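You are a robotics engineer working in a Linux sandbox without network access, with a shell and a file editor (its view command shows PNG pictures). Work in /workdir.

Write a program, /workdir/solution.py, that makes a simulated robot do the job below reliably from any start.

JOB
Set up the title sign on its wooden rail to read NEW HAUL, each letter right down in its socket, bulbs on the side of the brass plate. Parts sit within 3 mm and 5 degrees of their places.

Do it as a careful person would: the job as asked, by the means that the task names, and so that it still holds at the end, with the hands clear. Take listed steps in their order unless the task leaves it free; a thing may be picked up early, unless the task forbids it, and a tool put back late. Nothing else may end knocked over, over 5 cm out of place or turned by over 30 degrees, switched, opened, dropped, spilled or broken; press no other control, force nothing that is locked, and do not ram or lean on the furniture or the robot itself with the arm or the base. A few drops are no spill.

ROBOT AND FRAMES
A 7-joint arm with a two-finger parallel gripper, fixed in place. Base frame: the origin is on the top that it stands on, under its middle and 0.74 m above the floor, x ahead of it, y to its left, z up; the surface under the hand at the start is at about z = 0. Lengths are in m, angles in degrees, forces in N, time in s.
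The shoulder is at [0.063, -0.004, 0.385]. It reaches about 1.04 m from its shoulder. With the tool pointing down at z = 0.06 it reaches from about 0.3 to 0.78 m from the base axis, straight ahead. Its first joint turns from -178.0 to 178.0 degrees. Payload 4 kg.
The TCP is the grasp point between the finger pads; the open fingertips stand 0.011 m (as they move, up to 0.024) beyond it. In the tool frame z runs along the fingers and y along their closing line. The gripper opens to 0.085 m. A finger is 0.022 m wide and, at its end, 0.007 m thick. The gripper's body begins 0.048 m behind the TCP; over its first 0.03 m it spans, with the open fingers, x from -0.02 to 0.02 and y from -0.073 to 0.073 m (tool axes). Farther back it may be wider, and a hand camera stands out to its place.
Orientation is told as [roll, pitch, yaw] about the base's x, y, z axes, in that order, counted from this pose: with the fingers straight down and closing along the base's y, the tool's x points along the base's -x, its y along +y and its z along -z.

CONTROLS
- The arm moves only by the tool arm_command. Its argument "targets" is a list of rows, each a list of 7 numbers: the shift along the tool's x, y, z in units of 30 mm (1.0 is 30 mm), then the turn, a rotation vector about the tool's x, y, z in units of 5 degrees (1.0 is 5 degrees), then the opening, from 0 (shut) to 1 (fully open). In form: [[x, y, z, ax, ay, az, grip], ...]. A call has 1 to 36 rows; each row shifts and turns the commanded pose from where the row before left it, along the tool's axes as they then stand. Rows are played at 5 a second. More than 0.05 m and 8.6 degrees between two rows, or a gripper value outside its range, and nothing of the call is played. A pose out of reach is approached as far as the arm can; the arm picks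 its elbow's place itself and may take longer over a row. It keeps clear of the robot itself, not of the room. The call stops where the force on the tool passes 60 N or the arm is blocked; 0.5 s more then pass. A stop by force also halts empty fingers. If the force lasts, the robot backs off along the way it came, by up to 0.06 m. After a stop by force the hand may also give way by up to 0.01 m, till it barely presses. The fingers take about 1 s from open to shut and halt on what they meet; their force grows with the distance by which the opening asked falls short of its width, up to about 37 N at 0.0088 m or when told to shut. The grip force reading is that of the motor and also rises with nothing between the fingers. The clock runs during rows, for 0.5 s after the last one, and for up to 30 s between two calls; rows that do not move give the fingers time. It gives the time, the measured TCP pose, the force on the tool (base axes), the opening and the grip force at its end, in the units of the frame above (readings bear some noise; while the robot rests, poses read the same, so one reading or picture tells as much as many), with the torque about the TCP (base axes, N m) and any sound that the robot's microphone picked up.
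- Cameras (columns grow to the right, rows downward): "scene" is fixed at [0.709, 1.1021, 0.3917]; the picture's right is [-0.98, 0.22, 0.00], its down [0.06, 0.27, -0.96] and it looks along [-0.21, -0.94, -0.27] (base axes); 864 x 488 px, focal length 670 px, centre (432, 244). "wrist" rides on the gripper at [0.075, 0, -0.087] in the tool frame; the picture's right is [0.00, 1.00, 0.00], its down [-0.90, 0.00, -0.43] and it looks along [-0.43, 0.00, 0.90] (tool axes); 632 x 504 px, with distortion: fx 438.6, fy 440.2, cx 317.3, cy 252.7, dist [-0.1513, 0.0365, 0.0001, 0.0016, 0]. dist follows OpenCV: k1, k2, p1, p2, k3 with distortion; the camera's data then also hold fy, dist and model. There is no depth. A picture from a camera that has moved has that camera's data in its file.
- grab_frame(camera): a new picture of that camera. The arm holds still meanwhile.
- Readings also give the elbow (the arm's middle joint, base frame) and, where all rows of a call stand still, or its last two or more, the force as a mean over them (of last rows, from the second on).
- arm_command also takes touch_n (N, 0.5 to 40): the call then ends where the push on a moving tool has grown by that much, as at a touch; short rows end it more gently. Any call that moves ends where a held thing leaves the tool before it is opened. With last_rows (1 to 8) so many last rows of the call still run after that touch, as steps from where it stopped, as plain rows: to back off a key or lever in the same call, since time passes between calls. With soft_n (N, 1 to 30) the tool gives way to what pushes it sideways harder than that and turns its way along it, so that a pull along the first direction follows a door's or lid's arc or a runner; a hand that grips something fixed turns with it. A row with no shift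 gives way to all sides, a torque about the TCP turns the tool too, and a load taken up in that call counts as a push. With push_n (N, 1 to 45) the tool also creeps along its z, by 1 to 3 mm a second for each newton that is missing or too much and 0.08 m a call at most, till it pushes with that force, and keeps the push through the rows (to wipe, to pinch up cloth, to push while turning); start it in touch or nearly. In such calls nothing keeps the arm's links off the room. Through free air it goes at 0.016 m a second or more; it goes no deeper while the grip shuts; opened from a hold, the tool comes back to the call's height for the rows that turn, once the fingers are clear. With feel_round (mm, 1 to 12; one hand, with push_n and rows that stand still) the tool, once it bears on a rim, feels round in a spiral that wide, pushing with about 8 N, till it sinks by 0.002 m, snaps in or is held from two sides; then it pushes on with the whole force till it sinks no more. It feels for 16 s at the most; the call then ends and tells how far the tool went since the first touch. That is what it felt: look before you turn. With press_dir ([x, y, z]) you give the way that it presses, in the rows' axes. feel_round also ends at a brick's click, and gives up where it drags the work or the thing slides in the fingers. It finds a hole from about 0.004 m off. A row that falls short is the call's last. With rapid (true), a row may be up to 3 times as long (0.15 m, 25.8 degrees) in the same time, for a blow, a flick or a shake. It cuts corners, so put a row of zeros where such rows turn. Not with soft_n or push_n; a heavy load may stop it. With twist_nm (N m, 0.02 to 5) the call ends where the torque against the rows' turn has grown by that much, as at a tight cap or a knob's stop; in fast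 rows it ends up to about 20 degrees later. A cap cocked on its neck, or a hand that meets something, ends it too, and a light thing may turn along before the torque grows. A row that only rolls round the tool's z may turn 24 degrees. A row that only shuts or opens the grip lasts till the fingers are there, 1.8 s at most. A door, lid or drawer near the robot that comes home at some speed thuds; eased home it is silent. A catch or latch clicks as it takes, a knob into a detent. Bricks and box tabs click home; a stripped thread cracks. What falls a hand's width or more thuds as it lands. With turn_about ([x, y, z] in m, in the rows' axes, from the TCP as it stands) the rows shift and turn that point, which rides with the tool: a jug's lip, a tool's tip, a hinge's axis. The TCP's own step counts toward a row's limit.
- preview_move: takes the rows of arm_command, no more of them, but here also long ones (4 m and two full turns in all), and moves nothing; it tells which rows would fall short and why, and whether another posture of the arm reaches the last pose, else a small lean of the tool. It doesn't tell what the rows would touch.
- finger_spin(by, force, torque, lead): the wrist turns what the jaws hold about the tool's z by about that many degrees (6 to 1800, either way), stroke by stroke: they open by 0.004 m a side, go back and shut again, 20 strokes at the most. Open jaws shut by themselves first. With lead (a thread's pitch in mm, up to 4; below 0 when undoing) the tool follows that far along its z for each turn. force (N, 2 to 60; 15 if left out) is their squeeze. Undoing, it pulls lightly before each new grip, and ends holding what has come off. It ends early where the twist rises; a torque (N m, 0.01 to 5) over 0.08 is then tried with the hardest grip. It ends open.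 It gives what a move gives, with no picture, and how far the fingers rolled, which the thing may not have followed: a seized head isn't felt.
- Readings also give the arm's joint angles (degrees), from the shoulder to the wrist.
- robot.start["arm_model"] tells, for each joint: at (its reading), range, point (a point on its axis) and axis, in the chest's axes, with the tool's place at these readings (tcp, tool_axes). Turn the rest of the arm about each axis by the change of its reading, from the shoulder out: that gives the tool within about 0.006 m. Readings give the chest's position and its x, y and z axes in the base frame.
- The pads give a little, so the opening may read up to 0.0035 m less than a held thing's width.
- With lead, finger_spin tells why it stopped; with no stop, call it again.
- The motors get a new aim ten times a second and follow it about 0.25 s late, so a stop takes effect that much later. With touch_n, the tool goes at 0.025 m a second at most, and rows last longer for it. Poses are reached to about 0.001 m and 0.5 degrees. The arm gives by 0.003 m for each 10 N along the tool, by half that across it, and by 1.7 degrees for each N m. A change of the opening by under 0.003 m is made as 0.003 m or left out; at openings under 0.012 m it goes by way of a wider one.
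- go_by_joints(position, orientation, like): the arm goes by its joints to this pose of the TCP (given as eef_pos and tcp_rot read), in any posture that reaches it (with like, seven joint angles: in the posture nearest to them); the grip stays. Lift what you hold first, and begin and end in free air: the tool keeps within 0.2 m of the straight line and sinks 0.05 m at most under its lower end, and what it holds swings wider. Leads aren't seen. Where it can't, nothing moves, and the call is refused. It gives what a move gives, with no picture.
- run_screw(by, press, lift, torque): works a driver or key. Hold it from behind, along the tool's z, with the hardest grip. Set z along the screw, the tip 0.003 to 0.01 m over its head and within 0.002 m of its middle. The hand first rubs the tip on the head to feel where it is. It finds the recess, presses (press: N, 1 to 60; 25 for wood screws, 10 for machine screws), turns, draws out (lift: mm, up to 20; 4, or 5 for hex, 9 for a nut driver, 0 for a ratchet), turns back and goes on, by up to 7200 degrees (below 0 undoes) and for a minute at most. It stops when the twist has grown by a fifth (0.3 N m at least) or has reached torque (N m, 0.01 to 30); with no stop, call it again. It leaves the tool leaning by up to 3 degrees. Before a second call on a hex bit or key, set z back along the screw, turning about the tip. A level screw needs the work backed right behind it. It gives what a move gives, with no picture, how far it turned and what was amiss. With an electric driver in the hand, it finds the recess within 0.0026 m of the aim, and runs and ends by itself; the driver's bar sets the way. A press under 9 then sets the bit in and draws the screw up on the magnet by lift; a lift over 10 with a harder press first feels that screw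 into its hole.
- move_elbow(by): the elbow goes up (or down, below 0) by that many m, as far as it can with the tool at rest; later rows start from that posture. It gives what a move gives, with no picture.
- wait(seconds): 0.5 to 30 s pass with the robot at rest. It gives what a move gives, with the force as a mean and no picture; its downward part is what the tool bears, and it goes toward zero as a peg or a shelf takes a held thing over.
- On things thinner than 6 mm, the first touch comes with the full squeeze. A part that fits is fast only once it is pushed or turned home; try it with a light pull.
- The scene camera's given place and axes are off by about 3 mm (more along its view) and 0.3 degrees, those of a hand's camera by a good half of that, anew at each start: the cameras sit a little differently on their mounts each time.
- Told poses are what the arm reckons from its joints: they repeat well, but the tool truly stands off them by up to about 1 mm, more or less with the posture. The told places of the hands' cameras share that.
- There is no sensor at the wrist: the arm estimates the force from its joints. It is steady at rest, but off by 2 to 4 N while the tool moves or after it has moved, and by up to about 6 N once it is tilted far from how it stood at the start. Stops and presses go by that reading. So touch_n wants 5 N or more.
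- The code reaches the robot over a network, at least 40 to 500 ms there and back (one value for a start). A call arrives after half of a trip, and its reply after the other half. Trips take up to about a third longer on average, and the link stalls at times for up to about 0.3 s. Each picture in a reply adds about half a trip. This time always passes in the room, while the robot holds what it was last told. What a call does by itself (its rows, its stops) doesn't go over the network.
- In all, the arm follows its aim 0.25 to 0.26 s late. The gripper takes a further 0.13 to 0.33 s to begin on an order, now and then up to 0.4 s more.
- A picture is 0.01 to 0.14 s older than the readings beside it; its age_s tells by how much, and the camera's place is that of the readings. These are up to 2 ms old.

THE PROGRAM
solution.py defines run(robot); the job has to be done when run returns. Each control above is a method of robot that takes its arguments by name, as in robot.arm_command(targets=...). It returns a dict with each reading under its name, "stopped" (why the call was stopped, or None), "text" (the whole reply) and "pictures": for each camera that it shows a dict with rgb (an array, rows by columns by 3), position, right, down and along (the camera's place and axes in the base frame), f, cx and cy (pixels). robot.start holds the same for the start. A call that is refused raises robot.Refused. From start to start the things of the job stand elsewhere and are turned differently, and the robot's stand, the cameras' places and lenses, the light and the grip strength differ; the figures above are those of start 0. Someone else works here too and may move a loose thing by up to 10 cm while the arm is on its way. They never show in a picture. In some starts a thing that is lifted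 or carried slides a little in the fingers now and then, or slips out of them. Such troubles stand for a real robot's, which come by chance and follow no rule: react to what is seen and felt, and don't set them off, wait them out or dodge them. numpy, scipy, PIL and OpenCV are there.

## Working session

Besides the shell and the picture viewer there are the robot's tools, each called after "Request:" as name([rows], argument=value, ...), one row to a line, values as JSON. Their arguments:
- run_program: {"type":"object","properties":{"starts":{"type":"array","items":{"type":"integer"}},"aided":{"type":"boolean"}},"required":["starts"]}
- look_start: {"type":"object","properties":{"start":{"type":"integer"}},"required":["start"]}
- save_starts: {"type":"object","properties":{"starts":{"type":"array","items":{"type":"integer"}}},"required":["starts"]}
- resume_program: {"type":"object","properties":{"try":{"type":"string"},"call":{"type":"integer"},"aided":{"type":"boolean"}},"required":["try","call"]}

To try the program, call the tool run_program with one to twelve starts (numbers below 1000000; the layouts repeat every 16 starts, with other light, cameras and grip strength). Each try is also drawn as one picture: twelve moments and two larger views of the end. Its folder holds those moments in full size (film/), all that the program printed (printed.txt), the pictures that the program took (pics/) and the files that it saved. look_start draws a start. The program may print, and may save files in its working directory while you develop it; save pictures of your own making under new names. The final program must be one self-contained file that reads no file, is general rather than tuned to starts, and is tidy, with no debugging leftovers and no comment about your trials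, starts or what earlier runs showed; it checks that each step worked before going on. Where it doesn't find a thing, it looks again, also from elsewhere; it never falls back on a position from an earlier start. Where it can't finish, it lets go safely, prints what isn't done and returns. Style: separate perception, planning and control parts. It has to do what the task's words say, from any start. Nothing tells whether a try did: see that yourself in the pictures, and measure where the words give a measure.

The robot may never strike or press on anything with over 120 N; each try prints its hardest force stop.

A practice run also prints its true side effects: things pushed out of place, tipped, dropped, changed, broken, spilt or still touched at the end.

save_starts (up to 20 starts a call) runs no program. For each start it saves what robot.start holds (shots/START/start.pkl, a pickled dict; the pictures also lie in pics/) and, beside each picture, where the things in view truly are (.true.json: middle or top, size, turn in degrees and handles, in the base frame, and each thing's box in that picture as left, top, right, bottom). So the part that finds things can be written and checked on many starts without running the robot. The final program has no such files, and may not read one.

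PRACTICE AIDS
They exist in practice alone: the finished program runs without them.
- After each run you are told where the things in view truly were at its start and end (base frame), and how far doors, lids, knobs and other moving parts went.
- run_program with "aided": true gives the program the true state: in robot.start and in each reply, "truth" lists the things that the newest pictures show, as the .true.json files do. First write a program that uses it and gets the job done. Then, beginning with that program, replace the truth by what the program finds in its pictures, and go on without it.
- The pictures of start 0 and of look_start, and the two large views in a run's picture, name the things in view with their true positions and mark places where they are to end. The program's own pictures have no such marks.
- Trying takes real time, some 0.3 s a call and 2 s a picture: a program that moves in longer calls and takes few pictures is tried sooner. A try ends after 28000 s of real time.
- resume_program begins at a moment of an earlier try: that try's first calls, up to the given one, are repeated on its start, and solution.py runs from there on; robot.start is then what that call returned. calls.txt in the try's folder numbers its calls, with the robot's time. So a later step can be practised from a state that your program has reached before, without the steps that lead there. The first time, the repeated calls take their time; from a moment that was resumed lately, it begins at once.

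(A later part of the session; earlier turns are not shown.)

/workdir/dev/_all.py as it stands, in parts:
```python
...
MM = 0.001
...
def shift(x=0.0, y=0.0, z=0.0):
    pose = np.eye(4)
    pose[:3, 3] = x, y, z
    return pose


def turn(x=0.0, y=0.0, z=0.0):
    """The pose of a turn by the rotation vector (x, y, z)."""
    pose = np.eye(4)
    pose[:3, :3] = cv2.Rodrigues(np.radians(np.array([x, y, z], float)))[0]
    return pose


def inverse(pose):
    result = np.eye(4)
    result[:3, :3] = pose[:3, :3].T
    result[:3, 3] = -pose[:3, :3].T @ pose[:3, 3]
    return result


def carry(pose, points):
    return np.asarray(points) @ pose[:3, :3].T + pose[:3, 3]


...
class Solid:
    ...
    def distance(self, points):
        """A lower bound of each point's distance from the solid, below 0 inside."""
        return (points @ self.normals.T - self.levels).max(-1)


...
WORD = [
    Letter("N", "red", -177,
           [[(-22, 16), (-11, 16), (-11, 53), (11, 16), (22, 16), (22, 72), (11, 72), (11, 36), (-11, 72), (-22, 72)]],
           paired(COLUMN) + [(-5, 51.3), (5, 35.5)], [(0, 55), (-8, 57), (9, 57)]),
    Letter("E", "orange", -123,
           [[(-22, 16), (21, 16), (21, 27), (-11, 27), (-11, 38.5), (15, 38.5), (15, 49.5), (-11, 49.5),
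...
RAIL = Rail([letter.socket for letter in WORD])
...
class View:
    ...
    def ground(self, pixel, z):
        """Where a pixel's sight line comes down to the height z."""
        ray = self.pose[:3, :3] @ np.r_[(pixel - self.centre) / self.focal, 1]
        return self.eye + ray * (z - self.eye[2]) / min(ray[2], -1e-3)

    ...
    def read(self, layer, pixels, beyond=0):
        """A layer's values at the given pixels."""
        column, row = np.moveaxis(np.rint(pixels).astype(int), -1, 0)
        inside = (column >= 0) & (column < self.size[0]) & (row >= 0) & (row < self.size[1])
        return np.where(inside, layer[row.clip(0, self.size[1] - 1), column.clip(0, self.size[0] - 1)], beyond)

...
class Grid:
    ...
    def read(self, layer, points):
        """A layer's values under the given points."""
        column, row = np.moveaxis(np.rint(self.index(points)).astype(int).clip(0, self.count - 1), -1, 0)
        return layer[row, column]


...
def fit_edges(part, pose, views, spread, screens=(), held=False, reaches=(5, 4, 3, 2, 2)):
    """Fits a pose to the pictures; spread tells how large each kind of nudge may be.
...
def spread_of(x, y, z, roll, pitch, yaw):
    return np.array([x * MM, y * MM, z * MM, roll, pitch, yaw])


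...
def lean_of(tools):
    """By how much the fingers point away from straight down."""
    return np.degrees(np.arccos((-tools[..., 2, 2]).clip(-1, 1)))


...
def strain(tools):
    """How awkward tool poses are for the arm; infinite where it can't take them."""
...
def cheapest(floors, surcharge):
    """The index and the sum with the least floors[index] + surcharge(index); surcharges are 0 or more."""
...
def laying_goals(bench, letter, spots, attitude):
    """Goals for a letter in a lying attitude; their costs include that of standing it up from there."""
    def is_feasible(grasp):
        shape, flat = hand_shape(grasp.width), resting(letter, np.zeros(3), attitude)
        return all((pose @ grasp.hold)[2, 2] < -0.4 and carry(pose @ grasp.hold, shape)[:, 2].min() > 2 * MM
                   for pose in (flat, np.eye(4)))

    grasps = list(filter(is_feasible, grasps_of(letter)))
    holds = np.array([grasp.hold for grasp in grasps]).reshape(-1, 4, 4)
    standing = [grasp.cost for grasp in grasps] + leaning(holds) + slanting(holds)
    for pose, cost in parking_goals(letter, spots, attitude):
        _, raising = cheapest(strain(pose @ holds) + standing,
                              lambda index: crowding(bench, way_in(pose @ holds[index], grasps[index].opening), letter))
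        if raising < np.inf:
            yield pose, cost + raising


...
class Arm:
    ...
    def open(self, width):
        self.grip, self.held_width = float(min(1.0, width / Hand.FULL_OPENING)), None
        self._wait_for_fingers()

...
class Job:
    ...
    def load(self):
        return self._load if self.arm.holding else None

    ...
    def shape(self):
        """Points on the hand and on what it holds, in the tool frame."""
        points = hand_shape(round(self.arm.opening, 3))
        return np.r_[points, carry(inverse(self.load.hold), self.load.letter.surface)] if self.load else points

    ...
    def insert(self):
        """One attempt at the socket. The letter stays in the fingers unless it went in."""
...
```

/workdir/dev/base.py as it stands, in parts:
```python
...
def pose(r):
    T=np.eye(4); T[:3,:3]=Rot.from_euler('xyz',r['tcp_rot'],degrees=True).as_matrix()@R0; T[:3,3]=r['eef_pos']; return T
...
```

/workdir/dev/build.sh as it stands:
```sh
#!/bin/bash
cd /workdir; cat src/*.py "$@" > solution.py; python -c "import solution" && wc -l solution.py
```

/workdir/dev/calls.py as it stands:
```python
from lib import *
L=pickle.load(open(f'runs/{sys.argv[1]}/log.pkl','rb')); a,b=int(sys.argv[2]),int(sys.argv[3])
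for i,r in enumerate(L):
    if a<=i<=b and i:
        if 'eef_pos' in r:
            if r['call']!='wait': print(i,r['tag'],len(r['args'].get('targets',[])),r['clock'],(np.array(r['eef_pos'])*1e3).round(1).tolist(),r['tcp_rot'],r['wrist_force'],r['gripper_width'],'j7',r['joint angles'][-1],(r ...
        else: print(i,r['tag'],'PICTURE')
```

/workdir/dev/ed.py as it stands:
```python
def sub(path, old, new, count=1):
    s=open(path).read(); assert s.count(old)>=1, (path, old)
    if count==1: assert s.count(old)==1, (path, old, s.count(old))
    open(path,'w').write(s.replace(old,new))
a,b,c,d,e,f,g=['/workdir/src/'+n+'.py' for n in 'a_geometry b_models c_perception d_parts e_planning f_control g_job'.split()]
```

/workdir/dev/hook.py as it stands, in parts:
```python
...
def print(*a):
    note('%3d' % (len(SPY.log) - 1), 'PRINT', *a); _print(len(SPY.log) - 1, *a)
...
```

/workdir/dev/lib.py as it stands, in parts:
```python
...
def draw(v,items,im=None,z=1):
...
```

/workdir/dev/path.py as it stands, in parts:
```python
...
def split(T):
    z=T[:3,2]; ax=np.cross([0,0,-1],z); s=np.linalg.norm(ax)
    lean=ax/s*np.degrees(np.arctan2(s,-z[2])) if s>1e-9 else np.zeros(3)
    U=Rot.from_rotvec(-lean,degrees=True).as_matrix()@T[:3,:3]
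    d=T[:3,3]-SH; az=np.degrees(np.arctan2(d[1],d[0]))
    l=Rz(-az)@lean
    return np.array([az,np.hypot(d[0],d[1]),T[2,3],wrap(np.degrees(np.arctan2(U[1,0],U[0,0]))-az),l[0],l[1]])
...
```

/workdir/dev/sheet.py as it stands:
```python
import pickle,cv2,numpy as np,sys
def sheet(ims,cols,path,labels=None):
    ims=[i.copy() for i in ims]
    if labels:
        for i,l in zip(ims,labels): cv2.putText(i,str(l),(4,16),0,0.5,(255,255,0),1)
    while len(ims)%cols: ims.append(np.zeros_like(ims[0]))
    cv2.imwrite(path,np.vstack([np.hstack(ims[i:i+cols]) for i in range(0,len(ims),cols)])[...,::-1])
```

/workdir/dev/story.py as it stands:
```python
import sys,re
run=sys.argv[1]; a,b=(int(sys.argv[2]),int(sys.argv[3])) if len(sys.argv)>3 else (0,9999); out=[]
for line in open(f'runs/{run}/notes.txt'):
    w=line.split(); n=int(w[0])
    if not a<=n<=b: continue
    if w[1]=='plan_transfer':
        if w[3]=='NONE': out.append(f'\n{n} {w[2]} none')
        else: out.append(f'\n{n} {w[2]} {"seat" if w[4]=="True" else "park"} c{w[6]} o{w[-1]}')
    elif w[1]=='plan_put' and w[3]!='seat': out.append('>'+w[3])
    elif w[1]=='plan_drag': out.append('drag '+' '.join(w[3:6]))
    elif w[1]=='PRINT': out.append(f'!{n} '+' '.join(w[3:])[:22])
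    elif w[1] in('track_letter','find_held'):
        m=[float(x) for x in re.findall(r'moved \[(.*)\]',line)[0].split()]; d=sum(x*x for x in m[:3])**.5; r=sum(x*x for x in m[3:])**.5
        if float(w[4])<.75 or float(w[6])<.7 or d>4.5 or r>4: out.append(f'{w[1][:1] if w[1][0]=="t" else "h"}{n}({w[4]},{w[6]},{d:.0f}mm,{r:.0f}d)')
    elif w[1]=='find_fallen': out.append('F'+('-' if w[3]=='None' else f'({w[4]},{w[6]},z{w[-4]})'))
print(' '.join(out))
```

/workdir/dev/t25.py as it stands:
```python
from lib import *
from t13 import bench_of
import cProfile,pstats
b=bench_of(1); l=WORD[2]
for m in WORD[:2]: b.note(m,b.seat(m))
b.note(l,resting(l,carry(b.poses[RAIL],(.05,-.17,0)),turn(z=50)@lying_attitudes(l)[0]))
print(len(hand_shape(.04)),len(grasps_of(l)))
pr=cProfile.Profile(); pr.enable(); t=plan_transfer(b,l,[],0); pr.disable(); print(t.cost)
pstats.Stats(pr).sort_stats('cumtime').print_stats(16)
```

```bash
cd /workdir/dev && python - <<'E'
from ed import *
sub(a,"""        return (points @ self.normals.T - self.levels).max(-1)""","""        flat = np.reshape(points, (-1, 3))
        return (self.normals @ flat.T - self.levels[:, None]).max(0).reshape(np.shape(points)[:-1])""")
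sub(e,"""        _, raising = cheapest(strain(pose @ holds) + standing,
""","""        floors = strain(pose @ holds) + standing
        _, raising = cheapest(np.where(floors < standing.min(initial=np.inf) + 1.5, floors, np.inf),
""")
E
cd ..; OMP_NUM_THREADS=1 python dev/t25.py | cut -c1-140 | tail -24 | head -16;  for s in 1 4; do (sleep $s; OMP_NUM_THREADS=1 timeout 500 python dev/t24.py $s > /tmp/t24_$s.txt 2>&1) & done; wait; grep -h "NO\|{" /tmp/t24_[14].txt
```

```text
         1921017 function calls (1920907 primitive calls) in 4.440 seconds

   Ordered by: cumulative time
   List reduced from 198 to 16 due to restriction <16>

   ncalls  tottime  percall  cumtime  percall filename:lineno(function)
        1    0.000    0.000    4.440    4.440 /workdir/dev/_all.py:1356(plan_transfer)
        3    0.000    0.000    3.804    1.268 {built-in method builtins.next}
        4    0.000    0.000    3.804    0.951 /workdir/dev/_all.py:1282(goal_sets)
      152    0.014    0.000    3.725    0.025 /workdir/dev/_all.py:1264(laying_goals)
  393/291    0.009    0.000    3.498    0.012 /workdir/dev/_all.py:1084(cheapest)
     3477    0.118    0.000    3.218    0.001 /workdir/dev/_all.py:1068(crowding)
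     2343    0.012    0.000    2.937    0.001 /workdir/dev/_all.py:1277(<lambda>)
     2758    0.075    0.000    2.145    0.001 /workdir/dev/_all.py:994(gaps)
    36118    0.678    0.000    0.929    0.000 /workdir/dev/_all.py:103(distance)
     2758    0.106    0.000    0.897    0.000 /workdir/dev/_all.py:941(room)
8 W 2 at [-196.   77.] r0.77  NONE 5s
{'drag lay! stand seat': 1, 'lay stand seat': 31, 'drag lay stand seat': 9, 'NONE': 1, 'stand seat': 4, 'lay tip seat': 1, 'drag stand seat': 1} worst 5s
{'drag lay stand seat': 8, 'lay stand seat': 31, 'tip seat': 3, 'stand seat': 3, 'lay tip seat': 1, 'lay stand! seat': 2} worst 5s
```

```bash
cd /workdir && dev/build.sh dev/hook.py
```

```text
1989 solution.py
```

Request:
run_program(starts=[56,57,58,59,60,61,62,63])

```text
start 56: the program ran to its end; ended at 969 s after 452 calls; force stops 0; side effects: none; picture: runs/021_start56/film.png
truly, at the start (base frame, m): sign rail middle [0.537, 0.167, 0.015], turned -138.0 degrees; red sign letter middle [0.338, 0.142, 0.036], turned -136.0 degrees; orange sign letter middle [0.427, 0.306, 0.036], turned -86.0 degrees; yellow sign letter middle [0.703, 0.139, 0.036], turned -59.0 degrees; green sign letter middle [0.527, -0.088, 0.036], turned -132.0 degrees; teal sign letter middle [0.738, 0.192, 0.036], turned 169.0 degrees; blue sign letter middle [0.544, 0.301, 0.036], turned 166.0 degrees; purple sign letter middle [0.501, 0.252, 0.036], turned -168.0 degrees; pink sign letter middle [0.414, 0.159, 0.036], turned -120.0 degrees; grey sign letter middle [0.587, 0.049, 0.036], turned -130.0 degrees; shock mount middle [0.311, 0.0, 0.022], turned -135.0 degrees
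truly, at the end (base frame, m): sign rail middle [0.536, 0.167, 0.015], turned -138.0 degrees; red sign letter middle [0.667, 0.287, 0.054], turned -138.0 degrees; orange sign letter middle [0.627, 0.25, 0.054], turned -138.0 degrees; yellow sign letter middle [0.586, 0.214, 0.054], turned -138.0 degrees; green sign letter middle [0.525, 0.157, 0.054], turned -138.0 degrees; teal sign letter middle [0.485, 0.121, 0.054], turned -138.0 degrees; blue sign letter middle [0.445, 0.084, 0.054], turned -138.0 degrees; purple sign letter middle [0.405, 0.048, 0.054], turned -137.0 degrees; pink sign letter middle [0.419, 0.157, 0.036], turned -114.0 degrees; shock mount middle [0.311, 0.0, 0.022], turned -135.0 degrees; grey sign letter middle [0.587, 0.049, 0.036], turned -130.0 degrees; microphone stem middle [0.23, -0.039, 0.023], turned -135.0 degrees; microphone body middle [0.343, -0.124, 0.046], turned -135.0 degrees; microphone capsule middle [0.159, -0.081, 0.009], turned -135.0 degrees
28 N: it slipped out of the fingers
89 N: it slipped out of the fingers
315 A: the hand met something
452 The sign reads NEW HAUL.
calls 453 clock 968.9 cpu 175

start 57: the program ran to its end; ended at 561 s after 268 calls; force stops 0; side effects: none; picture: runs/021_start57/film.png
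truly, at the start (base frame, m): sign rail middle [0.596, 0.183, 0.015], turned -136.0 degrees; red sign letter middle [0.359, 0.182, 0.036], turned 134.0 degrees; orange sign letter middle [0.454, 0.338, 0.036], turned 84.0 degrees; yellow sign letter middle [0.687, 0.14, 0.036], turned 114.0 degrees; green sign letter middle [0.441, -0.059, 0.036], turned 2.0 degrees; teal sign letter middle [0.803, 0.229, 0.036], turned 66.0 degrees; blue sign letter middle [0.618, 0.355, 0.036], turned 171.0 degrees; purple sign letter middle [0.561, 0.334, 0.036], turned -49.0 degrees; pink sign letter middle [0.449, 0.194, 0.036], turned -120.0 degrees; shock mount middle [0.346, 0.035, 0.022], turned -135.0 degrees; grey sign letter middle [0.622, 0.085, 0.036], turned -130.0 degrees; microphone body middle [0.378, -0.088, 0.046], turned -135.0 degrees; microphone stem middle [0.265, -0.004, 0.023], turned -135.0 degrees
truly, at the end (base frame, m): sign rail middle [0.595, 0.182, 0.015], turned -136.0 degrees; red sign letter middle [0.724, 0.305, 0.054], turned -136.0 degrees; orange sign letter middle [0.685, 0.267, 0.054], turned -136.0 degrees; yellow sign letter middle [0.646, 0.23, 0.054], turned -136.0 degrees; green sign letter middle [0.584, 0.172, 0.054], turned -136.0 degrees; teal sign letter middle [0.545, 0.135, 0.054], turned -136.0 degrees; blue sign letter middle [0.506, 0.097, 0.054], turned -136.0 degrees; purple sign letter middle [0.468, 0.06, 0.054], turned -136.0 degrees; pink sign letter middle [0.449, 0.194, 0.036], turned -120.0 degrees; grey sign letter middle [0.622, 0.085, 0.036], turned -130.0 degrees; shock mount middle [0.346, 0.035, 0.022], turned -135.0 degrees; microphone stem middle [0.265, -0.004, 0.023], turned -135.0 degrees; microphone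 body middle [0.378, -0.088, 0.046], turned -135.0 degrees; microphone capsule middle [0.194, -0.046, 0.009], turned -135.0 degrees
268 The sign reads NEW HAUL.
calls 269 clock 560.6 cpu 52

start 58: the program ran to its end; ended at 432 s after 234 calls; force stops 0; side effects: none; picture: runs/021_start58/film.png
truly, at the start (base frame, m): sign rail middle [0.532, 0.151, 0.015], turned -137.0 degrees; red sign letter middle [0.344, 0.098, 0.036], turned -173.0 degrees; orange sign letter middle [0.563, 0.308, 0.036], turned 24.0 degrees; yellow sign letter middle [0.685, 0.122, 0.036], turned -1.0 degrees; green sign letter middle [0.51, -0.026, 0.036], turned -167.0 degrees; teal sign letter middle [0.739, 0.215, 0.036], turned -40.0 degrees; blue sign letter middle [0.426, 0.358, 0.036], turned 9.0 degrees; purple sign letter middle [0.437, 0.242, 0.036], turned 164.0 degrees; microphone body middle [0.343, -0.124, 0.046], turned -135.0 degrees; grey sign letter middle [0.587, 0.049, 0.036], turned -130.0 degrees; sign leaflet middle [0.732, -0.056, 0.133], turned -132.0 degrees; shock mount middle [0.311, 0.0, 0.022], turned -135.0 degrees; pink sign letter middle [0.414, 0.159, 0.036], turned -120.0 degrees; light switch rocker middle [0.555, -0.414, 0.403], turned to 7.0 degrees (shut -7.0, open 7.0); microphone stem middle [0.23, -0.039, 0.023], turned -135.0 degrees; microphone leaflet middle [0.409, -0.381, 0.133], turned -135.0 degrees
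truly, at the end (base frame, m): sign rail middle [0.531, 0.152, 0.015], turned -137.0 degrees; red sign letter middle [0.661, 0.272, 0.054], turned -137.0 degrees; orange sign letter middle [0.622, 0.236, 0.054], turned -137.0 degrees; yellow sign letter middle [0.582, 0.199, 0.054], turned -137.0 degrees; green sign letter middle [0.521, 0.141, 0.054], turned -137.0 degrees; teal sign letter middle [0.481, 0.105, 0.054], turned -137.0 degrees; blue sign letter middle [0.442, 0.068, 0.054], turned -137.0 degrees; purple sign letter middle [0.402, 0.031, 0.054], turned -137.0 degrees; pink sign letter middle [0.414, 0.159, 0.036], turned -120.0 degrees; shock mount middle [0.311, 0.0, 0.022], turned -135.0 degrees; grey sign letter middle [0.587, 0.049, 0.036], turned -130.0 degrees; microphone stem middle [0.23, -0.039, 0.023], turned -135.0 degrees; microphone body middle [0.343, -0.124, 0.046], turned -135.0 degrees; microphone capsule middle [0.159, -0.081, 0.009], turned -135.0 degrees
truly, parts that move: light switch rocker turns from -7 (shut) to 7 (open) degrees: 7 at the start, 7 to 7 on the way, 7 at the end
234 The sign reads NEW HAUL.
calls 235 clock 432.1 cpu 46

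start 59: the program ran to its end; ended at 750 s after 352 calls; force stops 0; side effects: none; picture: runs/021_start59/film.png
truly, at the start (base frame, m): sign rail middle [0.587, 0.191, 0.015], turned -135.0 degrees; red sign letter middle [0.348, 0.243, 0.036], turned 1.0 degrees; orange sign letter middle [0.532, 0.321, 0.036], turned -147.0 degrees; yellow sign letter middle [0.706, 0.143, 0.036], turned -31.0 degrees; green sign letter middle [0.493, -0.052, 0.036], turned 78.0 degrees; teal sign letter middle [0.761, 0.207, 0.036], turned -89.0 degrees; blue sign letter middle [0.542, 0.458, 0.036], turned -82.0 degrees; purple sign letter middle [0.483, 0.273, 0.036], turned -26.0 degrees; grey sign letter middle [0.622, 0.085, 0.036], turned -130.0 degrees; sign leaflet middle [0.777, -0.015, 0.133], turned -135.0 degrees; pink sign letter middle [0.449, 0.194, 0.036], turned -120.0 degrees; microphone body middle [0.378, -0.088, 0.046], turned -135.0 degrees; shock mount middle [0.346, 0.035, 0.022], turned -135.0 degrees; microphone stem middle [0.265, -0.004, 0.023], turned -135.0 degrees; light switch rocker middle [0.591, -0.379, 0.403], turned to 7.0 degrees (shut -7.0, open 7.0)
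truly, at the end (base frame, m): sign rail middle [0.587, 0.191, 0.015], turned -135.0 degrees; red sign letter middle [0.713, 0.316, 0.054], turned -135.0 degrees; orange sign letter middle [0.674, 0.278, 0.054], turned -135.0 degrees; yellow sign letter middle [0.636, 0.24, 0.054], turned -135.0 degrees; green sign letter middle [0.577, 0.18, 0.054], turned -135.0 degrees; teal sign letter middle [0.538, 0.142, 0.054], turned -135.0 degrees; blue sign letter middle [0.5, 0.104, 0.054], turned -135.0 degrees; purple sign letter middle [0.462, 0.066, 0.054], turned -135.0 degrees; pink sign letter middle [0.449, 0.194, 0.036], turned -120.0 degrees; shock mount middle [0.346, 0.035, 0.022], turned -135.0 degrees; grey sign letter middle [0.623, 0.086, 0.036], turned -130.0 degrees; microphone stem middle [0.265, -0.004, 0.023], turned -135.0 degrees; microphone body middle [0.378, -0.088, 0.046], turned -135.0 degrees; sign leaflet middle [0.777, -0.015, 0.133], turned -135.0 degrees; microphone capsule middle [0.194, -0.046, 0.009], turned -135.0 degrees
truly, parts that move: light switch rocker turns from -7 (shut) to 7 (open) degrees: 7 at the start, 7 to 7 on the way, 7 at the end
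125 H: it slipped out of the fingers
352 The sign reads NEW HAUL.
calls 353 clock 750.0 cpu 102

start 60: the program ran to its end; ended at 459 s after 253 calls; force stops 0; side effects: none; picture: runs/021_start60/film.png
truly, at the start (base frame, m): sign rail middle [0.551, 0.16, 0.015], turned -134.0 degrees; red sign letter middle [0.292, 0.099, 0.036], turned 16.0 degrees; orange sign letter middle [0.41, 0.316, 0.036], turned -90.0 degrees; yellow sign letter middle [0.678, 0.147, 0.036], turned -173.0 degrees; green sign letter middle [0.508, -0.013, 0.036], turned 16.0 degrees; teal sign letter middle [0.771, 0.256, 0.036], turned 100.0 degrees; blue sign letter middle [0.629, 0.47, 0.036], turned 11.0 degrees; purple sign letter middle [0.469, 0.25, 0.036], turned -13.0 degrees; light switch rocker middle [0.555, -0.414, 0.403], turned to 7.0 degrees (shut -7.0, open 7.0); microphone leaflet middle [0.409, -0.381, 0.133], turned -135.0 degrees; microphone body middle [0.343, -0.124, 0.046], turned -135.0 degrees; sign leaflet middle [0.712, -0.038, 0.133], turned -137.0 degrees; grey sign letter middle [0.587, 0.049, 0.036], turned -130.0 degrees; shock mount middle [0.311, 0.0, 0.022], turned -135.0 degrees; microphone base middle [0.222, -0.193, 0.016], turned -135.0 degrees
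truly, at the end (base frame, m): sign rail middle [0.551, 0.159, 0.015], turned -134.0 degrees; red sign letter middle [0.675, 0.286, 0.054], turned -134.0 degrees; orange sign letter middle [0.637, 0.247, 0.054], turned -135.0 degrees; yellow sign letter middle [0.6, 0.208, 0.054], turned -135.0 degrees; green sign letter middle [0.541, 0.148, 0.054], turned -134.0 degrees; teal sign letter middle [0.503, 0.11, 0.054], turned -134.0 degrees; blue sign letter middle [0.465, 0.071, 0.054], turned -134.0 degrees; purple sign letter middle [0.427, 0.032, 0.054], turned -135.0 degrees; pink sign letter middle [0.414, 0.159, 0.036], turned -120.0 degrees; shock mount middle [0.311, 0.0, 0.022], turned -135.0 degrees; grey sign letter middle [0.587, 0.049, 0.036], turned -130.0 degrees; microphone stem middle [0.23, -0.039, 0.023], turned -135.0 degrees; microphone body middle [0.343, -0.124, 0.046], turned -135.0 degrees; sign leaflet middle [0.712, -0.038, 0.133], turned -137.0 degrees; microphone capsule middle [0.159, -0.081, 0.009], turned -135.0 degrees
truly, parts that move: light switch rocker turns from -7 (shut) to 7 (open) degrees: 7 at the start, 7 to 7 on the way, 7 at the end
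253 The sign reads NEW HAUL.
calls 254 clock 459.3 cpu 50

start 61: the program ran to its end; ended at 716 s after 340 calls; force stops 0; side effects: none; picture: runs/021_start61/film.png
truly, at the start (base frame, m): sign rail middle [0.552, 0.148, 0.015], turned -135.0 degrees; red sign letter middle [0.329, 0.262, 0.036], turned -84.0 degrees; orange sign letter middle [0.612, 0.317, 0.036], turned 122.0 degrees; yellow sign letter middle [0.655, 0.126, 0.036], turned -119.0 degrees; green sign letter middle [0.513, -0.013, 0.036], turned 70.0 degrees; teal sign letter middle [0.699, 0.188, 0.036], turned -144.0 degrees; blue sign letter middle [0.578, 0.496, 0.036], turned 158.0 degrees; purple sign letter middle [0.503, 0.334, 0.036], turned -134.0 degrees; pink sign letter middle [0.414, 0.159, 0.036], turned -120.0 degrees
truly, at the end (base frame, m): sign rail middle [0.552, 0.148, 0.015], turned -135.0 degrees; red sign letter middle [0.678, 0.273, 0.054], turned -135.0 degrees; orange sign letter middle [0.639, 0.235, 0.054], turned -136.0 degrees; yellow sign letter middle [0.601, 0.196, 0.054], turned -135.0 degrees; green sign letter middle [0.541, 0.137, 0.054], turned -135.0 degrees; teal sign letter middle [0.502, 0.099, 0.054], turned -135.0 degrees; blue sign letter middle [0.464, 0.061, 0.054], turned -135.0 degrees; purple sign letter middle [0.426, 0.023, 0.054], turned -135.0 degrees; pink sign letter middle [0.414, 0.159, 0.036], turned -120.0 degrees; shock mount middle [0.311, 0.0, 0.022], turned -135.0 degrees; grey sign letter middle [0.587, 0.049, 0.036], turned -130.0 degrees; microphone stem middle [0.23, -0.039, 0.023], turned -135.0 degrees; microphone body middle [0.343, -0.124, 0.046], turned -135.0 degrees; sign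 leaflet middle [0.703, -0.025, 0.133], turned -135.0 degrees
58 E: it slipped out of the fingers
340 The sign reads NEW HAUL.
calls 341 clock 715.8 cpu 97

start 62: the program ran to its end; ended at 520 s after 243 calls; force stops 0; side effects: none; picture: runs/021_start62/film.png
truly, at the start (base frame, m): sign rail middle [0.513, 0.142, 0.015], turned -137.0 degrees; red sign letter middle [0.29, 0.155, 0.036], turned -30.0 degrees; orange sign letter middle [0.429, 0.291, 0.036], turned -48.0 degrees; yellow sign letter middle [0.615, 0.096, 0.036], turned 63.0 degrees; green sign letter middle [0.454, -0.063, 0.036], turned 48.0 degrees; teal sign letter middle [0.662, 0.171, 0.036], turned -123.0 degrees; blue sign letter middle [0.464, 0.387, 0.036], turned 158.0 degrees; purple sign letter middle [0.466, 0.229, 0.036], turned -122.0 degrees; grey sign letter middle [0.552, 0.014, 0.036], turned -130.0 degrees; pink sign letter middle [0.378, 0.124, 0.036], turned -120.0 degrees; sign leaflet middle [0.692, -0.062, 0.133], turned -142.0 degrees; shock mount middle [0.276, -0.035, 0.022], turned -135.0 degrees; microphone body middle [0.308, -0.159, 0.046], turned -135.0 degrees
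truly, at the end (base frame, m): sign rail middle [0.513, 0.141, 0.015], turned -137.0 degrees; red sign letter middle [0.643, 0.261, 0.054], turned -137.0 degrees; orange sign letter middle [0.604, 0.225, 0.054], turned -137.0 degrees; yellow sign letter middle [0.564, 0.187, 0.054], turned -137.0 degrees; green sign letter middle [0.502, 0.131, 0.054], turned -137.0 degrees; teal sign letter middle [0.462, 0.094, 0.054], turned -137.0 degrees; blue sign letter middle [0.423, 0.058, 0.054], turned -138.0 degrees; purple sign letter middle [0.383, 0.021, 0.054], turned -138.0 degrees; pink sign letter middle [0.378, 0.124, 0.036], turned -120.0 degrees; grey sign letter middle [0.552, 0.014, 0.036], turned -130.0 degrees; shock mount middle [0.276, -0.035, 0.022], turned -135.0 degrees; microphone stem middle [0.194, -0.074, 0.023], turned -135.0 degrees; microphone body middle [0.308, -0.159, 0.046], turned -135.0 degrees; sign leaflet middle [0.692, -0.062, 0.133], turned -142.0 degrees
243 The sign reads NEW HAUL.
calls 244 clock 519.6 cpu 58

start 63: the program ran to its end; ended at 1288 s after 649 calls; force stops 0; side effects: none; picture: runs/021_start63/film.png
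truly, at the start (base frame, m): sign rail middle [0.3, 0.493, 0.015], turned -91.0 degrees; red sign letter middle [0.109, 0.324, 0.036], turned 132.0 degrees; orange sign letter middle [0.229, 0.661, 0.036], turned -85.0 degrees; yellow sign letter middle [0.393, 0.529, 0.036], turned 11.0 degrees; green sign letter middle [0.387, 0.37, 0.036], turned 150.0 degrees; teal sign letter middle [0.394, 0.691, 0.036], turned -20.0 degrees; blue sign letter middle [0.136, 0.603, 0.036], turned -81.0 degrees; purple sign letter middle [0.13, 0.486, 0.036], turned 113.0 degrees; pink sign letter middle [0.18, 0.405, 0.036], turned -75.0 degrees
truly, at the end (base frame, m): sign rail middle [0.3, 0.493, 0.015], turned -91.0 degrees; red sign letter middle [0.304, 0.67, 0.054], turned -91.0 degrees; orange sign letter middle [0.303, 0.615, 0.054], turned -91.0 degrees; yellow sign letter middle [0.302, 0.562, 0.054], turned -91.0 degrees; green sign letter middle [0.3, 0.478, 0.054], turned -91.0 degrees; teal sign letter middle [0.299, 0.424, 0.054], turned -91.0 degrees; blue sign letter middle [0.298, 0.369, 0.054], turned -92.0 degrees; purple sign letter middle [0.297, 0.316, 0.054], turned -91.0 degrees; pink sign letter middle [0.18, 0.405, 0.036], turned -75.0 degrees; grey sign letter middle [0.38, 0.45, 0.036], turned -85.0 degrees; shock mount middle [0.22, 0.22, 0.022], turned -90.0 degrees; microphone stem middle [0.19, 0.135, 0.023], turned -90.0 degrees; microphone body middle [0.33, 0.155, 0.046], turned -90.0 degrees; microphone capsule middle [0.17, 0.055, 0.009], turned -90.0 degrees; sign leaflet middle [0.564, 0.533, 0.133], turned -90.0 degrees
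truly, parts that move: light switch rocker turns from -7 (shut) to 7 (open) degrees: 7 at the start, 7 to 7 on the way, 7 at the end
1 N: stopped in row 1: the arm was blocked (arm near the robot's body); the commanded pose is now the measured one
2 N: stopped in row 1: the arm was blocked (arm near the robot's body); the commanded pose is now the measured one
3 N: stopped in row 1: the arm was blocked (arm near the robot's body); the commanded pose is now the measured one
38 N: it slipped out of the fingers
455 E: it caught on the socket's rim
533 E: it is not where it was
584 E: it caught on the socket's rim
598 E: it caught on the socket's rim
612 E: it caught on the socket's rim
649 Not done: N E W
calls 650 clock 1287.5 cpu 223
```

```bash
cd /workdir && python dev/calls.py 021_start63 1 8 | cut -c1-170; python - <<'E'
import pickle
L=pickle.load(open('runs/021_start63/log.pkl','rb'))
for r in L[:6]: print(r['eef_pos'],r['tcp_rot'],r['joint angles'],r['elbow'], r.get('args',{}).get('targets',[0])[:1])
L=pickle.load(open('runs/019_start47/log.pkl','rb'))
for r in L[:2]: print(r['eef_pos'],r['tcp_rot'],r['joint angles'],r['elbow'])
E
python dev/story.py 021_start63 | cut -c1-300; awk '$1>=290 && $1<=460' runs/021_start63/notes.txt | grep "find_at_socket [NEW]\|is_down NO\|refit" | cut -c1-130 | head -40
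```

```text
1 survey/go 1 2.0 [-92.3, 450.4, 327.1] [-0.1, 0.0, 0.1] [0.0, 0.0, -0.1] 0.0853 j7 60.9 stopped in row 1: the arm was blocked (arm near the robot's body); the
2 survey/go 1 3.7 [-92.3, 450.4, 327.2] [-0.1, 0.0, 0.1] [0.1, 0.2, -0.1] 0.0853 j7 61.0 stopped in row 1: the arm was blocked (arm near the robot's body); the
3 survey/go 1 5.3 [-92.3, 450.4, 327.1] [-0.1, 0.0, 0.1] [0.1, 0.2, 0.0] 0.0853 j7 61.0 stopped in row 1: the arm was blocked (arm near the robot's body); the
4 survey/go 1 7.1 [-91.9, 450.1, 351.1] [0.0, 0.1, 0.1] [0.1, 0.2, -0.5] 0.0853 j7 60.7 
5 survey/go 13 10.3 [180.3, 472.9, 406.6] [0.0, 3.7, 9.4] [1.1, 0.8, -0.4] 0.0853 j7 106.6 
7 survey PICTURE
8 survey/go 21 16.4 [343.7, 589.5, 407.9] [0.0, 3.4, -115.8] [1.3, 3.2, -1.0] 0.0853 j7 0.4 
[-0.0925, 0.4504, 0.3271] [-0.1, 0.0, 0.1] [93.0, 28.7, -24.1, 86.3, 12.2, 67.6, 60.9] [0.0549, 0.2, 0.7551] [0]
[-0.0923, 0.4504, 0.3271] [-0.1, 0.0, 0.1] [93.0, 28.7, -24.1, 86.3, 12.2, 67.6, 60.9] [0.0549, 0.2, 0.7551] [[2.7755575615628914e-15, -0.0013713330098345338, -0.7857151398955469, 3.8502075983100313e-14, 3.3592318805375467e-19, 2.338204360413327e-15, 1.0]]
[-0.0923, 0.4504, 0.3272] [-0.1, 0.0, 0.1] [93.0, 28.7, -24.1, 86.4, 12.2, 67.6, 61.0] [0.0549, 0.2, 0.7551] [[0.0, -0.0013713295619684671, -0.7857131644158707, 3.849959117664771e-14, 1.1961099582436676e-18, 2.6985008191877165e-15, 1.0]]
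[-0.0923, 0.4504, 0.3271] [-0.1, 0.0, 0.1] [93.0, 28.7, -24.1, 86.4, 12.2, 67.6, 61.0] [0.0549, 0.2, 0.7551] [[0.0, -0.0013655118007493972, -0.7823798361594932, 3.849959117664771e-14, 1.1961099582436676e-18, 2.6985008191877165e-15, 1.0]]
[-0.0919, 0.4501, 0.3511] [0.0, 0.1, 0.1] [91.5, 27.7, -26.5, 83.7, 12.6, 71.5, 60.7] [0.061, 0.1929, 0.759] [[0.0, -0.0013713295619684671, -0.7857131644158707, 3.849959117664771e-14, 1.1961099582436676e-18, 2.6985008191877165e-15, 1.0]]
[0.1803, 0.4729, 0.4066] [0.0, 3.7, 9.4] [58.2, 28.6, -26.3, 71.7, 8.8, 83.5, 106.6] [0.17, 0.166, 0.7559] [[0.006651695959001188, 0.005017861818932638, 0.0071442506662448375, 0.009999997461540367, -0.00999999746152112, 8.726646261339725e-06, 1.0]]
[-0.0711, 0.454, 0.2511] [0.0, 0.0, 0.1] [99.3, 31.8, -10.0, 94.4, 6.5, 54.4, 68.4] [0.03, 0.2191, 0.743]
[-0.071, 0.4537, 0.3513] [0.2, 0.0, 0.1] [89.9, 27.0, -24.9, 84.5, 11.7, 71.0, 63.9] [0.066, 0.1881, 0.7609]
!1 stopped in row 1: the  !2 stopped in row 1: the  !3 stopped in row 1: the  F(0.97,0.93,z-5.9) 
23 N seat c0.7 o40 t30(1.00,0.84,6mm,0d) h36(0.91,0.89,5mm,0d) !38 it slipped out of the  F(0.97,0.85,z20.8) 
57 N park c2.5 o42 >lay F(0.97,0.90,z20.3) 
89 N park c0.6 o40 t96(1.00,0.83,4mm,6d) h102(1.00,0.79,8mm,2d) >stand 
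110 N seat c0.9 o40 t115(0.97,0.91,7mm,0d) t118(1.00,0.94,5mm,0d) h124(1.00,0.97,5mm,0d) 
140 E seat c0.2 o40 t145(1.00,0.90,5mm,1d) t148(1.00,0.96,6mm,0d) h154(0.96,0.96,6mm,0d) 
170 W seat c0.3 o40 t179(0.86,0.87,5mm,0d) h185(0.93,0.95,6mm,0d) 
200 H seat c0.0 o40 t207(1.00,0.97,5mm,0d) t210(1.00,0.91,6mm,0d) h216(0.98,0.81,6mm,1d) 
232 A seat c1.9 o40 t241(1.00,0.89,5mm,1d) h247(0.97,0.94,11mm,1d) h252(0.99,0.55,10mm,14d) >stand h258(0.99,0.73,12mm,2d) 
262 A seat c0.1 o40 h278(0.91,0.88,6mm,1d) 
293 U seat c0.1 o40 t302(1.00,0.97,6mm,0d) h308(0.89,0.81,6mm,1d) 
326 L seat c0.6 o40 t336(1.00,0.92,5mm,0d) h342(0.97,0.91,6mm,1d) F(0.97,0.83,z13.0) 
378 E seat c0.1 o40 t382(0.96,0.86,8mm,2d) h391(0.86,0.62,1mm,0d) h396(0.88,0.62,2mm,0d) F(0.99,0.94,z13.4) 
427 E seat c0.0 o40 t432(0.92,0.99,6mm,1d) !455 it caught on the socke F(0.97,0.80,z13.4) 
492 E seat c0.1 o40 t496(0.94,0.84,9mm,0d) h505(0.92,0.53,20mm,33d) h510(0.95,0.51,29mm,41d) >stand h513(0.91,0.62,21mm,34d) >stand h517(0.99,0.59,22mm,37d) >stand h520(0.92,0.66,15mm,23d) >stand h525(0.96,0.59,11mm,8d) 
529 E seat c0.0 o40 t533(0.59,0.55,8mm,0d) !533 it is not where it was F(0.97,0.95,z-7.0) 
556 E seat c0.0 o40 t564(1.00,0.91,6mm,0d) h570(0.90,0.55,32mm,26d) h575(0.89,0.83,6mm,0d) !584 it caught on the socke !598 it caught on the socke !612 it caught on the socke F(0.98,0.92,z13.6) !649 done: N E W
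315 refit_rail sup 0.76 moved [-0.7 -1.0 -4.1 0.1 -0.1 0.1]
318 refit_rail sup 0.78 moved [0.7 -0.0 -3.9 0.1 0.1 -0.0]
347 refit_rail sup 0.81 moved [1.3 2.2 -0.5 0.0 0.0 -0.3]
350 refit_rail sup 0.87 moved [-0.9 -0.5 -1.4 0.0 -0.2 0.1]
368 refit_rail sup 0.91 moved [-0.4 -4.6 -0.7 0.4 0.0 0.5]
368 find_at_socket N None
368 find_at_socket E ov 0.84 sup 0.62 shown 3.2 bulbs 0 lead 14 at [307.9 618.5 12.2 -1.6 -0.1 87.2]
368 is_down NO [-2.9 7.7 -5.3 -1.6 -1.1 178.1]
368 find_at_socket W None
378 find_at_socket N ov 0.97 sup 0.82 shown 2.3 bulbs 10 lead 18 at [303.1 667.9 13.7 -0.0 -0.6 -91.3]
378 refit_rail sup 0.78 moved [-1.1 0.5 -2.9 0.1 -0.0 -0.1]
396 refit_rail sup 0.99 moved [0.9 2.9 -3.8 -0.0 -0.1 -0.4]
399 refit_rail sup 1.00 moved [0.0 0.8 -4.9 -0.0 -0.1 0.1]
418 find_at_socket W ov 0.99 sup 0.94 shown 2.5 bulbs 7 lead 15 at [301.4 560.5 13.9 -0.0 -0.1 -90.9]
418 refit_rail sup 0.84 moved [2.8 -3.1 -2.8 0.0 -0.0 0.1]
427 refit_rail sup 0.94 moved [1.4 -1.5 -2.2 0.2 0.1 0.2]
427 find_at_socket N ov 0.96 sup 0.86 shown 2.3 bulbs 19 lead 24 at [305.9 666.4 13.3 -0.5 -0.3 -91.3]
427 find_at_socket E ov 0.97 sup 0.85 shown 3.4 bulbs 0 lead 18 at [307.9 614.0 11.9 -0.5 -0.7 89.1]
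427 is_down NO [-0.7 5.5 -4.0 -0.1 0.9 -179.9]
427 find_at_socket W ov 0.99 sup 0.98 shown 3.0 bulbs 21 lead 24 at [305.3 559.1 12.3 -0.2 0.1 -90.4]
446 refit_rail sup 1.00 moved [-2.1 1.0 -3.9 -0.0 -0.1 -0.3]
449 refit_rail sup 0.77 moved [-3.0 0.8 0.1 0.0 0.0 0.0]
455 is_down NO [-1.0 0.6 5.7 -0.0 0.2 0.0]
460 refit_rail sup 1.00 moved [2.9 -0.7 -4.2 -0.0 -0.1 0.0]
```

```bash
cd /workdir && python dev/story.py 021_start56 | cut -c1-200; python dev/calls.py 021_start56 305 316 | cut -c1-150;  awk '$1>=300 && $1<=335' runs/021_start56/notes.txt | grep -v "find_standing\|best_tr" | cut -c1-150
```

```text
11 N seat c1.2 o40 !28 it slipped out of the  F(0.83,0.82,z12.7) 
48 N park c4.8 o56 F(0.85,0.86,z11.5) 
71 N park c2.2 o61 >lay !89 it slipped out of the  F(0.86,0.90,z12.1) 
108 N park c2.1 o68 >lay h126(0.98,0.65,1mm,0d) F(0.94,0.86,z11.9) 
141 N park c1.1 o68 >stand h162(0.95,0.68,1mm,0d) 
166 N seat c0.0 o40 h180(0.94,0.87,18mm,10d) h185(0.99,0.70,5mm,1d) F(0.97,0.92,z-2.3) 
207 E seat c0.0 o40 
236 W seat c0.2 o40 
265 H seat c0.3 o40 
294 A seat c0.4 o40 !315 the hand met something >stand h323(0.89,0.88,33mm,1d) F(0.94,0.95,z-3.0) 
346 A seat c1.1 o40 
375 U seat c1.0 o31 
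408 L seat c0.5 o40 !452 sign reads NEW HAUL.
305 pick 1 653.2 [737.1, 193.7, 99.8] [-0.2, -0.1, -12.0] [-1.5, -0.2, 1.0] 0.0399 j7 143.4 
306 pick 6 655.7 [736.2, 193.6, 54.1] [0.3, 0.0, -12.0] [-0.4, 0.3, 2.4] 0.0399 j7 143.2 
307 pick/shut 3 657.8 [736.4, 193.7, 54.5] [0.3, 0.0, -12.0] [-0.2, 0.4, 2.7] 0.0181 j7 143.2 
308 pick/rise 5 659.4 [736.5, 194.0, 94.9] [0.3, 0.0, -12.0] [0.2, 1.1, 1.6] 0.0181 j7 143.4 
310 pick PICTURE
311 insert/go 32 669.9 [581.1, 110.2, 168.5] [-6.2, -3.6, 163.7] [1.4, -0.2, 1.6] 0.0181 j7 -12.4 
312 insert/go 22 674.9 [462.4, 90.1, 138.7] [10.2, -5.9, 41.2] [1.0, 0.6, 2.3] 0.0181 j7 -97.8 
313 insert/go/move 1 675.8 [464.1, 89.4, 117.8] [10.3, -6.2, 41.2] [-0.4, 1.1, 9.4] 0.0181 j7 -94.7 
314 insert/go/move 1 676.7 [464.1, 89.6, 117.7] [10.1, -6.2, 41.2] [-0.3, 0.1, 11.7] 0.0181 j7 -94.7 
315 insert/go/move 1 677.5 [464.8, 90.6, 117.4] [10.1, -6.1, 40.6] [0.8, 0.2, 15.5] 0.0181 j7 -95.4 
316 park/go 3 679.2 [463.0, 91.2, 185.2] [10.2, -5.5, 40.7] [0.4, -0.6, 0.0] 0.0181 j7 -104.8 
301 track_letter A ov 1.00 sup 0.95 shown 0.5 bulbs 0 lead 0 at [736.9 193.7 -0.7 -0.2 -0.0 168.0] moved [0.1 -0.7 -0.7 -0.0 0.1 -0.6]
304 track_letter A ov 1.00 sup 0.97 shown 0.6 bulbs 0 lead 0 at [736.8 193.7 -1.2 -0.1 -0.1 168.0] moved [0.1 0.1 -1.2 -0.0 0.0 0.0]
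310 find_held A ov 0.99 sup 0.86 moved [-0.0 -1.4 -1.7 -0.2 -0.9 -0.1]
310 plan_put A seat
315 PRINT A: the hand met something
315 plan_put A stand
323 find_held A ov 0.89 sup 0.88 moved [-5.8 0.7 -32.5 -0.0 -0.6 0.0]
```

```bash
cd /workdir && python - <<'E'
import sys; sys.path.insert(0,'dev')
from lib import *
import re
for run in ('009_start15','013_start31','019_start47','021_start63'):
    try:
        T=open(f'runs/{run}/notes.txt').read().splitlines()
        z=[float(re.findall(r'at \[(.*?)\]',l)[0].split()[2]) for l in T if 'track_letter' in l]; print(run,'median z',np.median(z[1::2]))
    except Exception as ex: print(run,ex)
U=np.array([1e3,1e3,1e3,1,1,1])
for run,rail in (('021_start63',shift(.300,.493)@turn(z=-91.2)),('019_start47',shift(.300,.493)@turn(z=-91.2)),('019_start48',shift(.644,.265)@turn(z=-138))):
    L,V=load(run,lambda t:t.split('/')[0] in('survey','inspect') or t.endswith('aim'))
    print(run)
    for v in V[:3]+[v for v in V if 'aim' in v.tag][2:8:2]+[v for v in V if 'inspect' in v.tag][:3]:
        sc=[(l,rail@l.seat) for l in WORD] if 'inspect' in v.tag else []
        best=None
        for d in (0,4,8):
            p,s,_=fit_edges(RAIL,shift(*v.pose[:3,2]*d*MM)@rail,[v],spread_of(9,9,9,.3,.3,1),sc,reaches=(5,4,3,3,2,2,2))
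            if best is None or s>best[1]: best=p,s
        p,s=best; c=v.ground(v.centre,0.03); at=carry(inverse(rail),c); at[:2]=np.clip(at[:2],(-.2,-.03),(.2,.03))
        e=carry(p,at)-carry(rail,at); print('  %-11s sup %.2f slant %.0f base'%(v.tag,s,lean_of(v.pose)),np.round(e*1e3,1),'cam',np.round(v.pose[:3,:3].T@e*1e3,1))
L,V=load('021_start63',lambda t:t=='inspect'); rail=shift(.300,.493)@turn(z=-91.2)
sheet([draw(v,[(l,rail@l.seat) for l in WORD]+[(RAIL,rail)])[120:460,40:672] for v in V[:2]],2,'v/a.png')
E
```

```text
009_start15 [Errno 2] No such file or directory: 'runs/009_start15/notes.txt'
013_start31 median z -1.1
019_start47 median z -5.2
021_start63 median z -5.0
021_start63
  survey      sup 0.91 slant 22 base [ 0.4 -2.3 -6.4] cam [-2.3 -2.4  5.9]
  survey      sup 0.91 slant 22 base [-1.6 -1.2 -4.6] cam [-1.  -0.1  5. ]
  survey      sup 0.91 slant 22 base [-0.2 -0.1 -4.5] cam [ 0.3 -1.7  4.2]
  insert/aim  sup 0.48 slant 32 base [ 2.1  0.4 -4.6] cam [-1.3 -2.1  4.5]
  insert/aim  sup 0.58 slant 32 base [ 2.5  0.6 -4.9] cam [-1.6 -2.1  4.9]
  insert/aim  sup 0.54 slant 32 base [ 2.5  0.3 -4.5] cam [-1.7 -2.1  4.4]
  inspect     sup 0.99 slant 50 base [ 2.3 -3.  -4.8] cam [-3.5 -2.7  4.3]
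  inspect     sup 0.97 slant 50 base [ 2.8 -3.5 -5. ] cam [-3.4 -2.   5.5]
  inspect     sup 0.98 slant 50 base [ 2.5 -3.8 -4.5] cam [-2.9 -1.2  5.5]
019_start47
  survey      sup 0.92 slant 22 base [ 3.7  0.3 -5.7] cam [-0.2  1.3  6.6]
  survey      sup 0.93 slant 22 base [ 0.1 -2.7 -4.8] cam [1.3 0.5 5.3]
  survey      sup 0.91 slant 22 base [-0.6  0.9 -4.6] cam [ 0.2 -0.7  4.6]
  insert/aim  sup 0.54 slant 32 base [ 0.4  2.6 -5.3] cam [ 0.6 -0.4  5.9]
  insert/aim  sup 0.61 slant 33 base [ 0.7  2.6 -5.1] cam [ 0.3 -0.4  5.7]
  insert/aim  sup 0.58 slant 32 base [ 0.7  2.4 -4.9] cam [ 0.2 -0.5  5.5]
  inspect     sup 1.00 slant 50 base [ 3.4  0.1 -2.2] cam [-0.7  0.4  4. ]
  inspect     sup 0.97 slant 50 base [ 5.2 -0.  -3.7] cam [0.1 0.6 6.4]
  inspect     sup 1.00 slant 50 base [ 4.4  0.  -2.3] cam [1.3 1.  4.7]
019_start48
  survey      sup 0.91 slant 22 base [ 1.3  1.  -4.4] cam [-1.2 -0.6  4.5]
  survey      sup 0.97 slant 22 base [ 1.4  0.7 -2.4] cam [ 0.1 -2.3  1.6]
  survey      sup 0.94 slant 22 base [ 0.5  0.9 -3.4] cam [ 1.  -1.2  3.2]
  insert/aim  sup 0.55 slant 41 base [ 1.3  2.  -2.1] cam [1.  0.5 3. ]
  insert/aim  sup 0.53 slant 37 base [ 1.5  1.2 -1.9] cam [0.2 0.4 2.7]
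  insert/aim  sup 0.58 slant 33 base [ 1.6  1.  -1.9] cam [-0.   0.6  2.6]
  inspect     sup 0.94 slant 50 base [-3.1  1.9  1.2] cam [-0.1 -1.4 -3.5]
  inspect     sup 0.93 slant 50 base [ 1.5 -0.  -3.1] cam [ 1.1 -1.7  2.7]
  inspect     sup 0.92 slant 50 base [ 2.   1.  -1.9] cam [ 2.2 -1.4  1.2]
```

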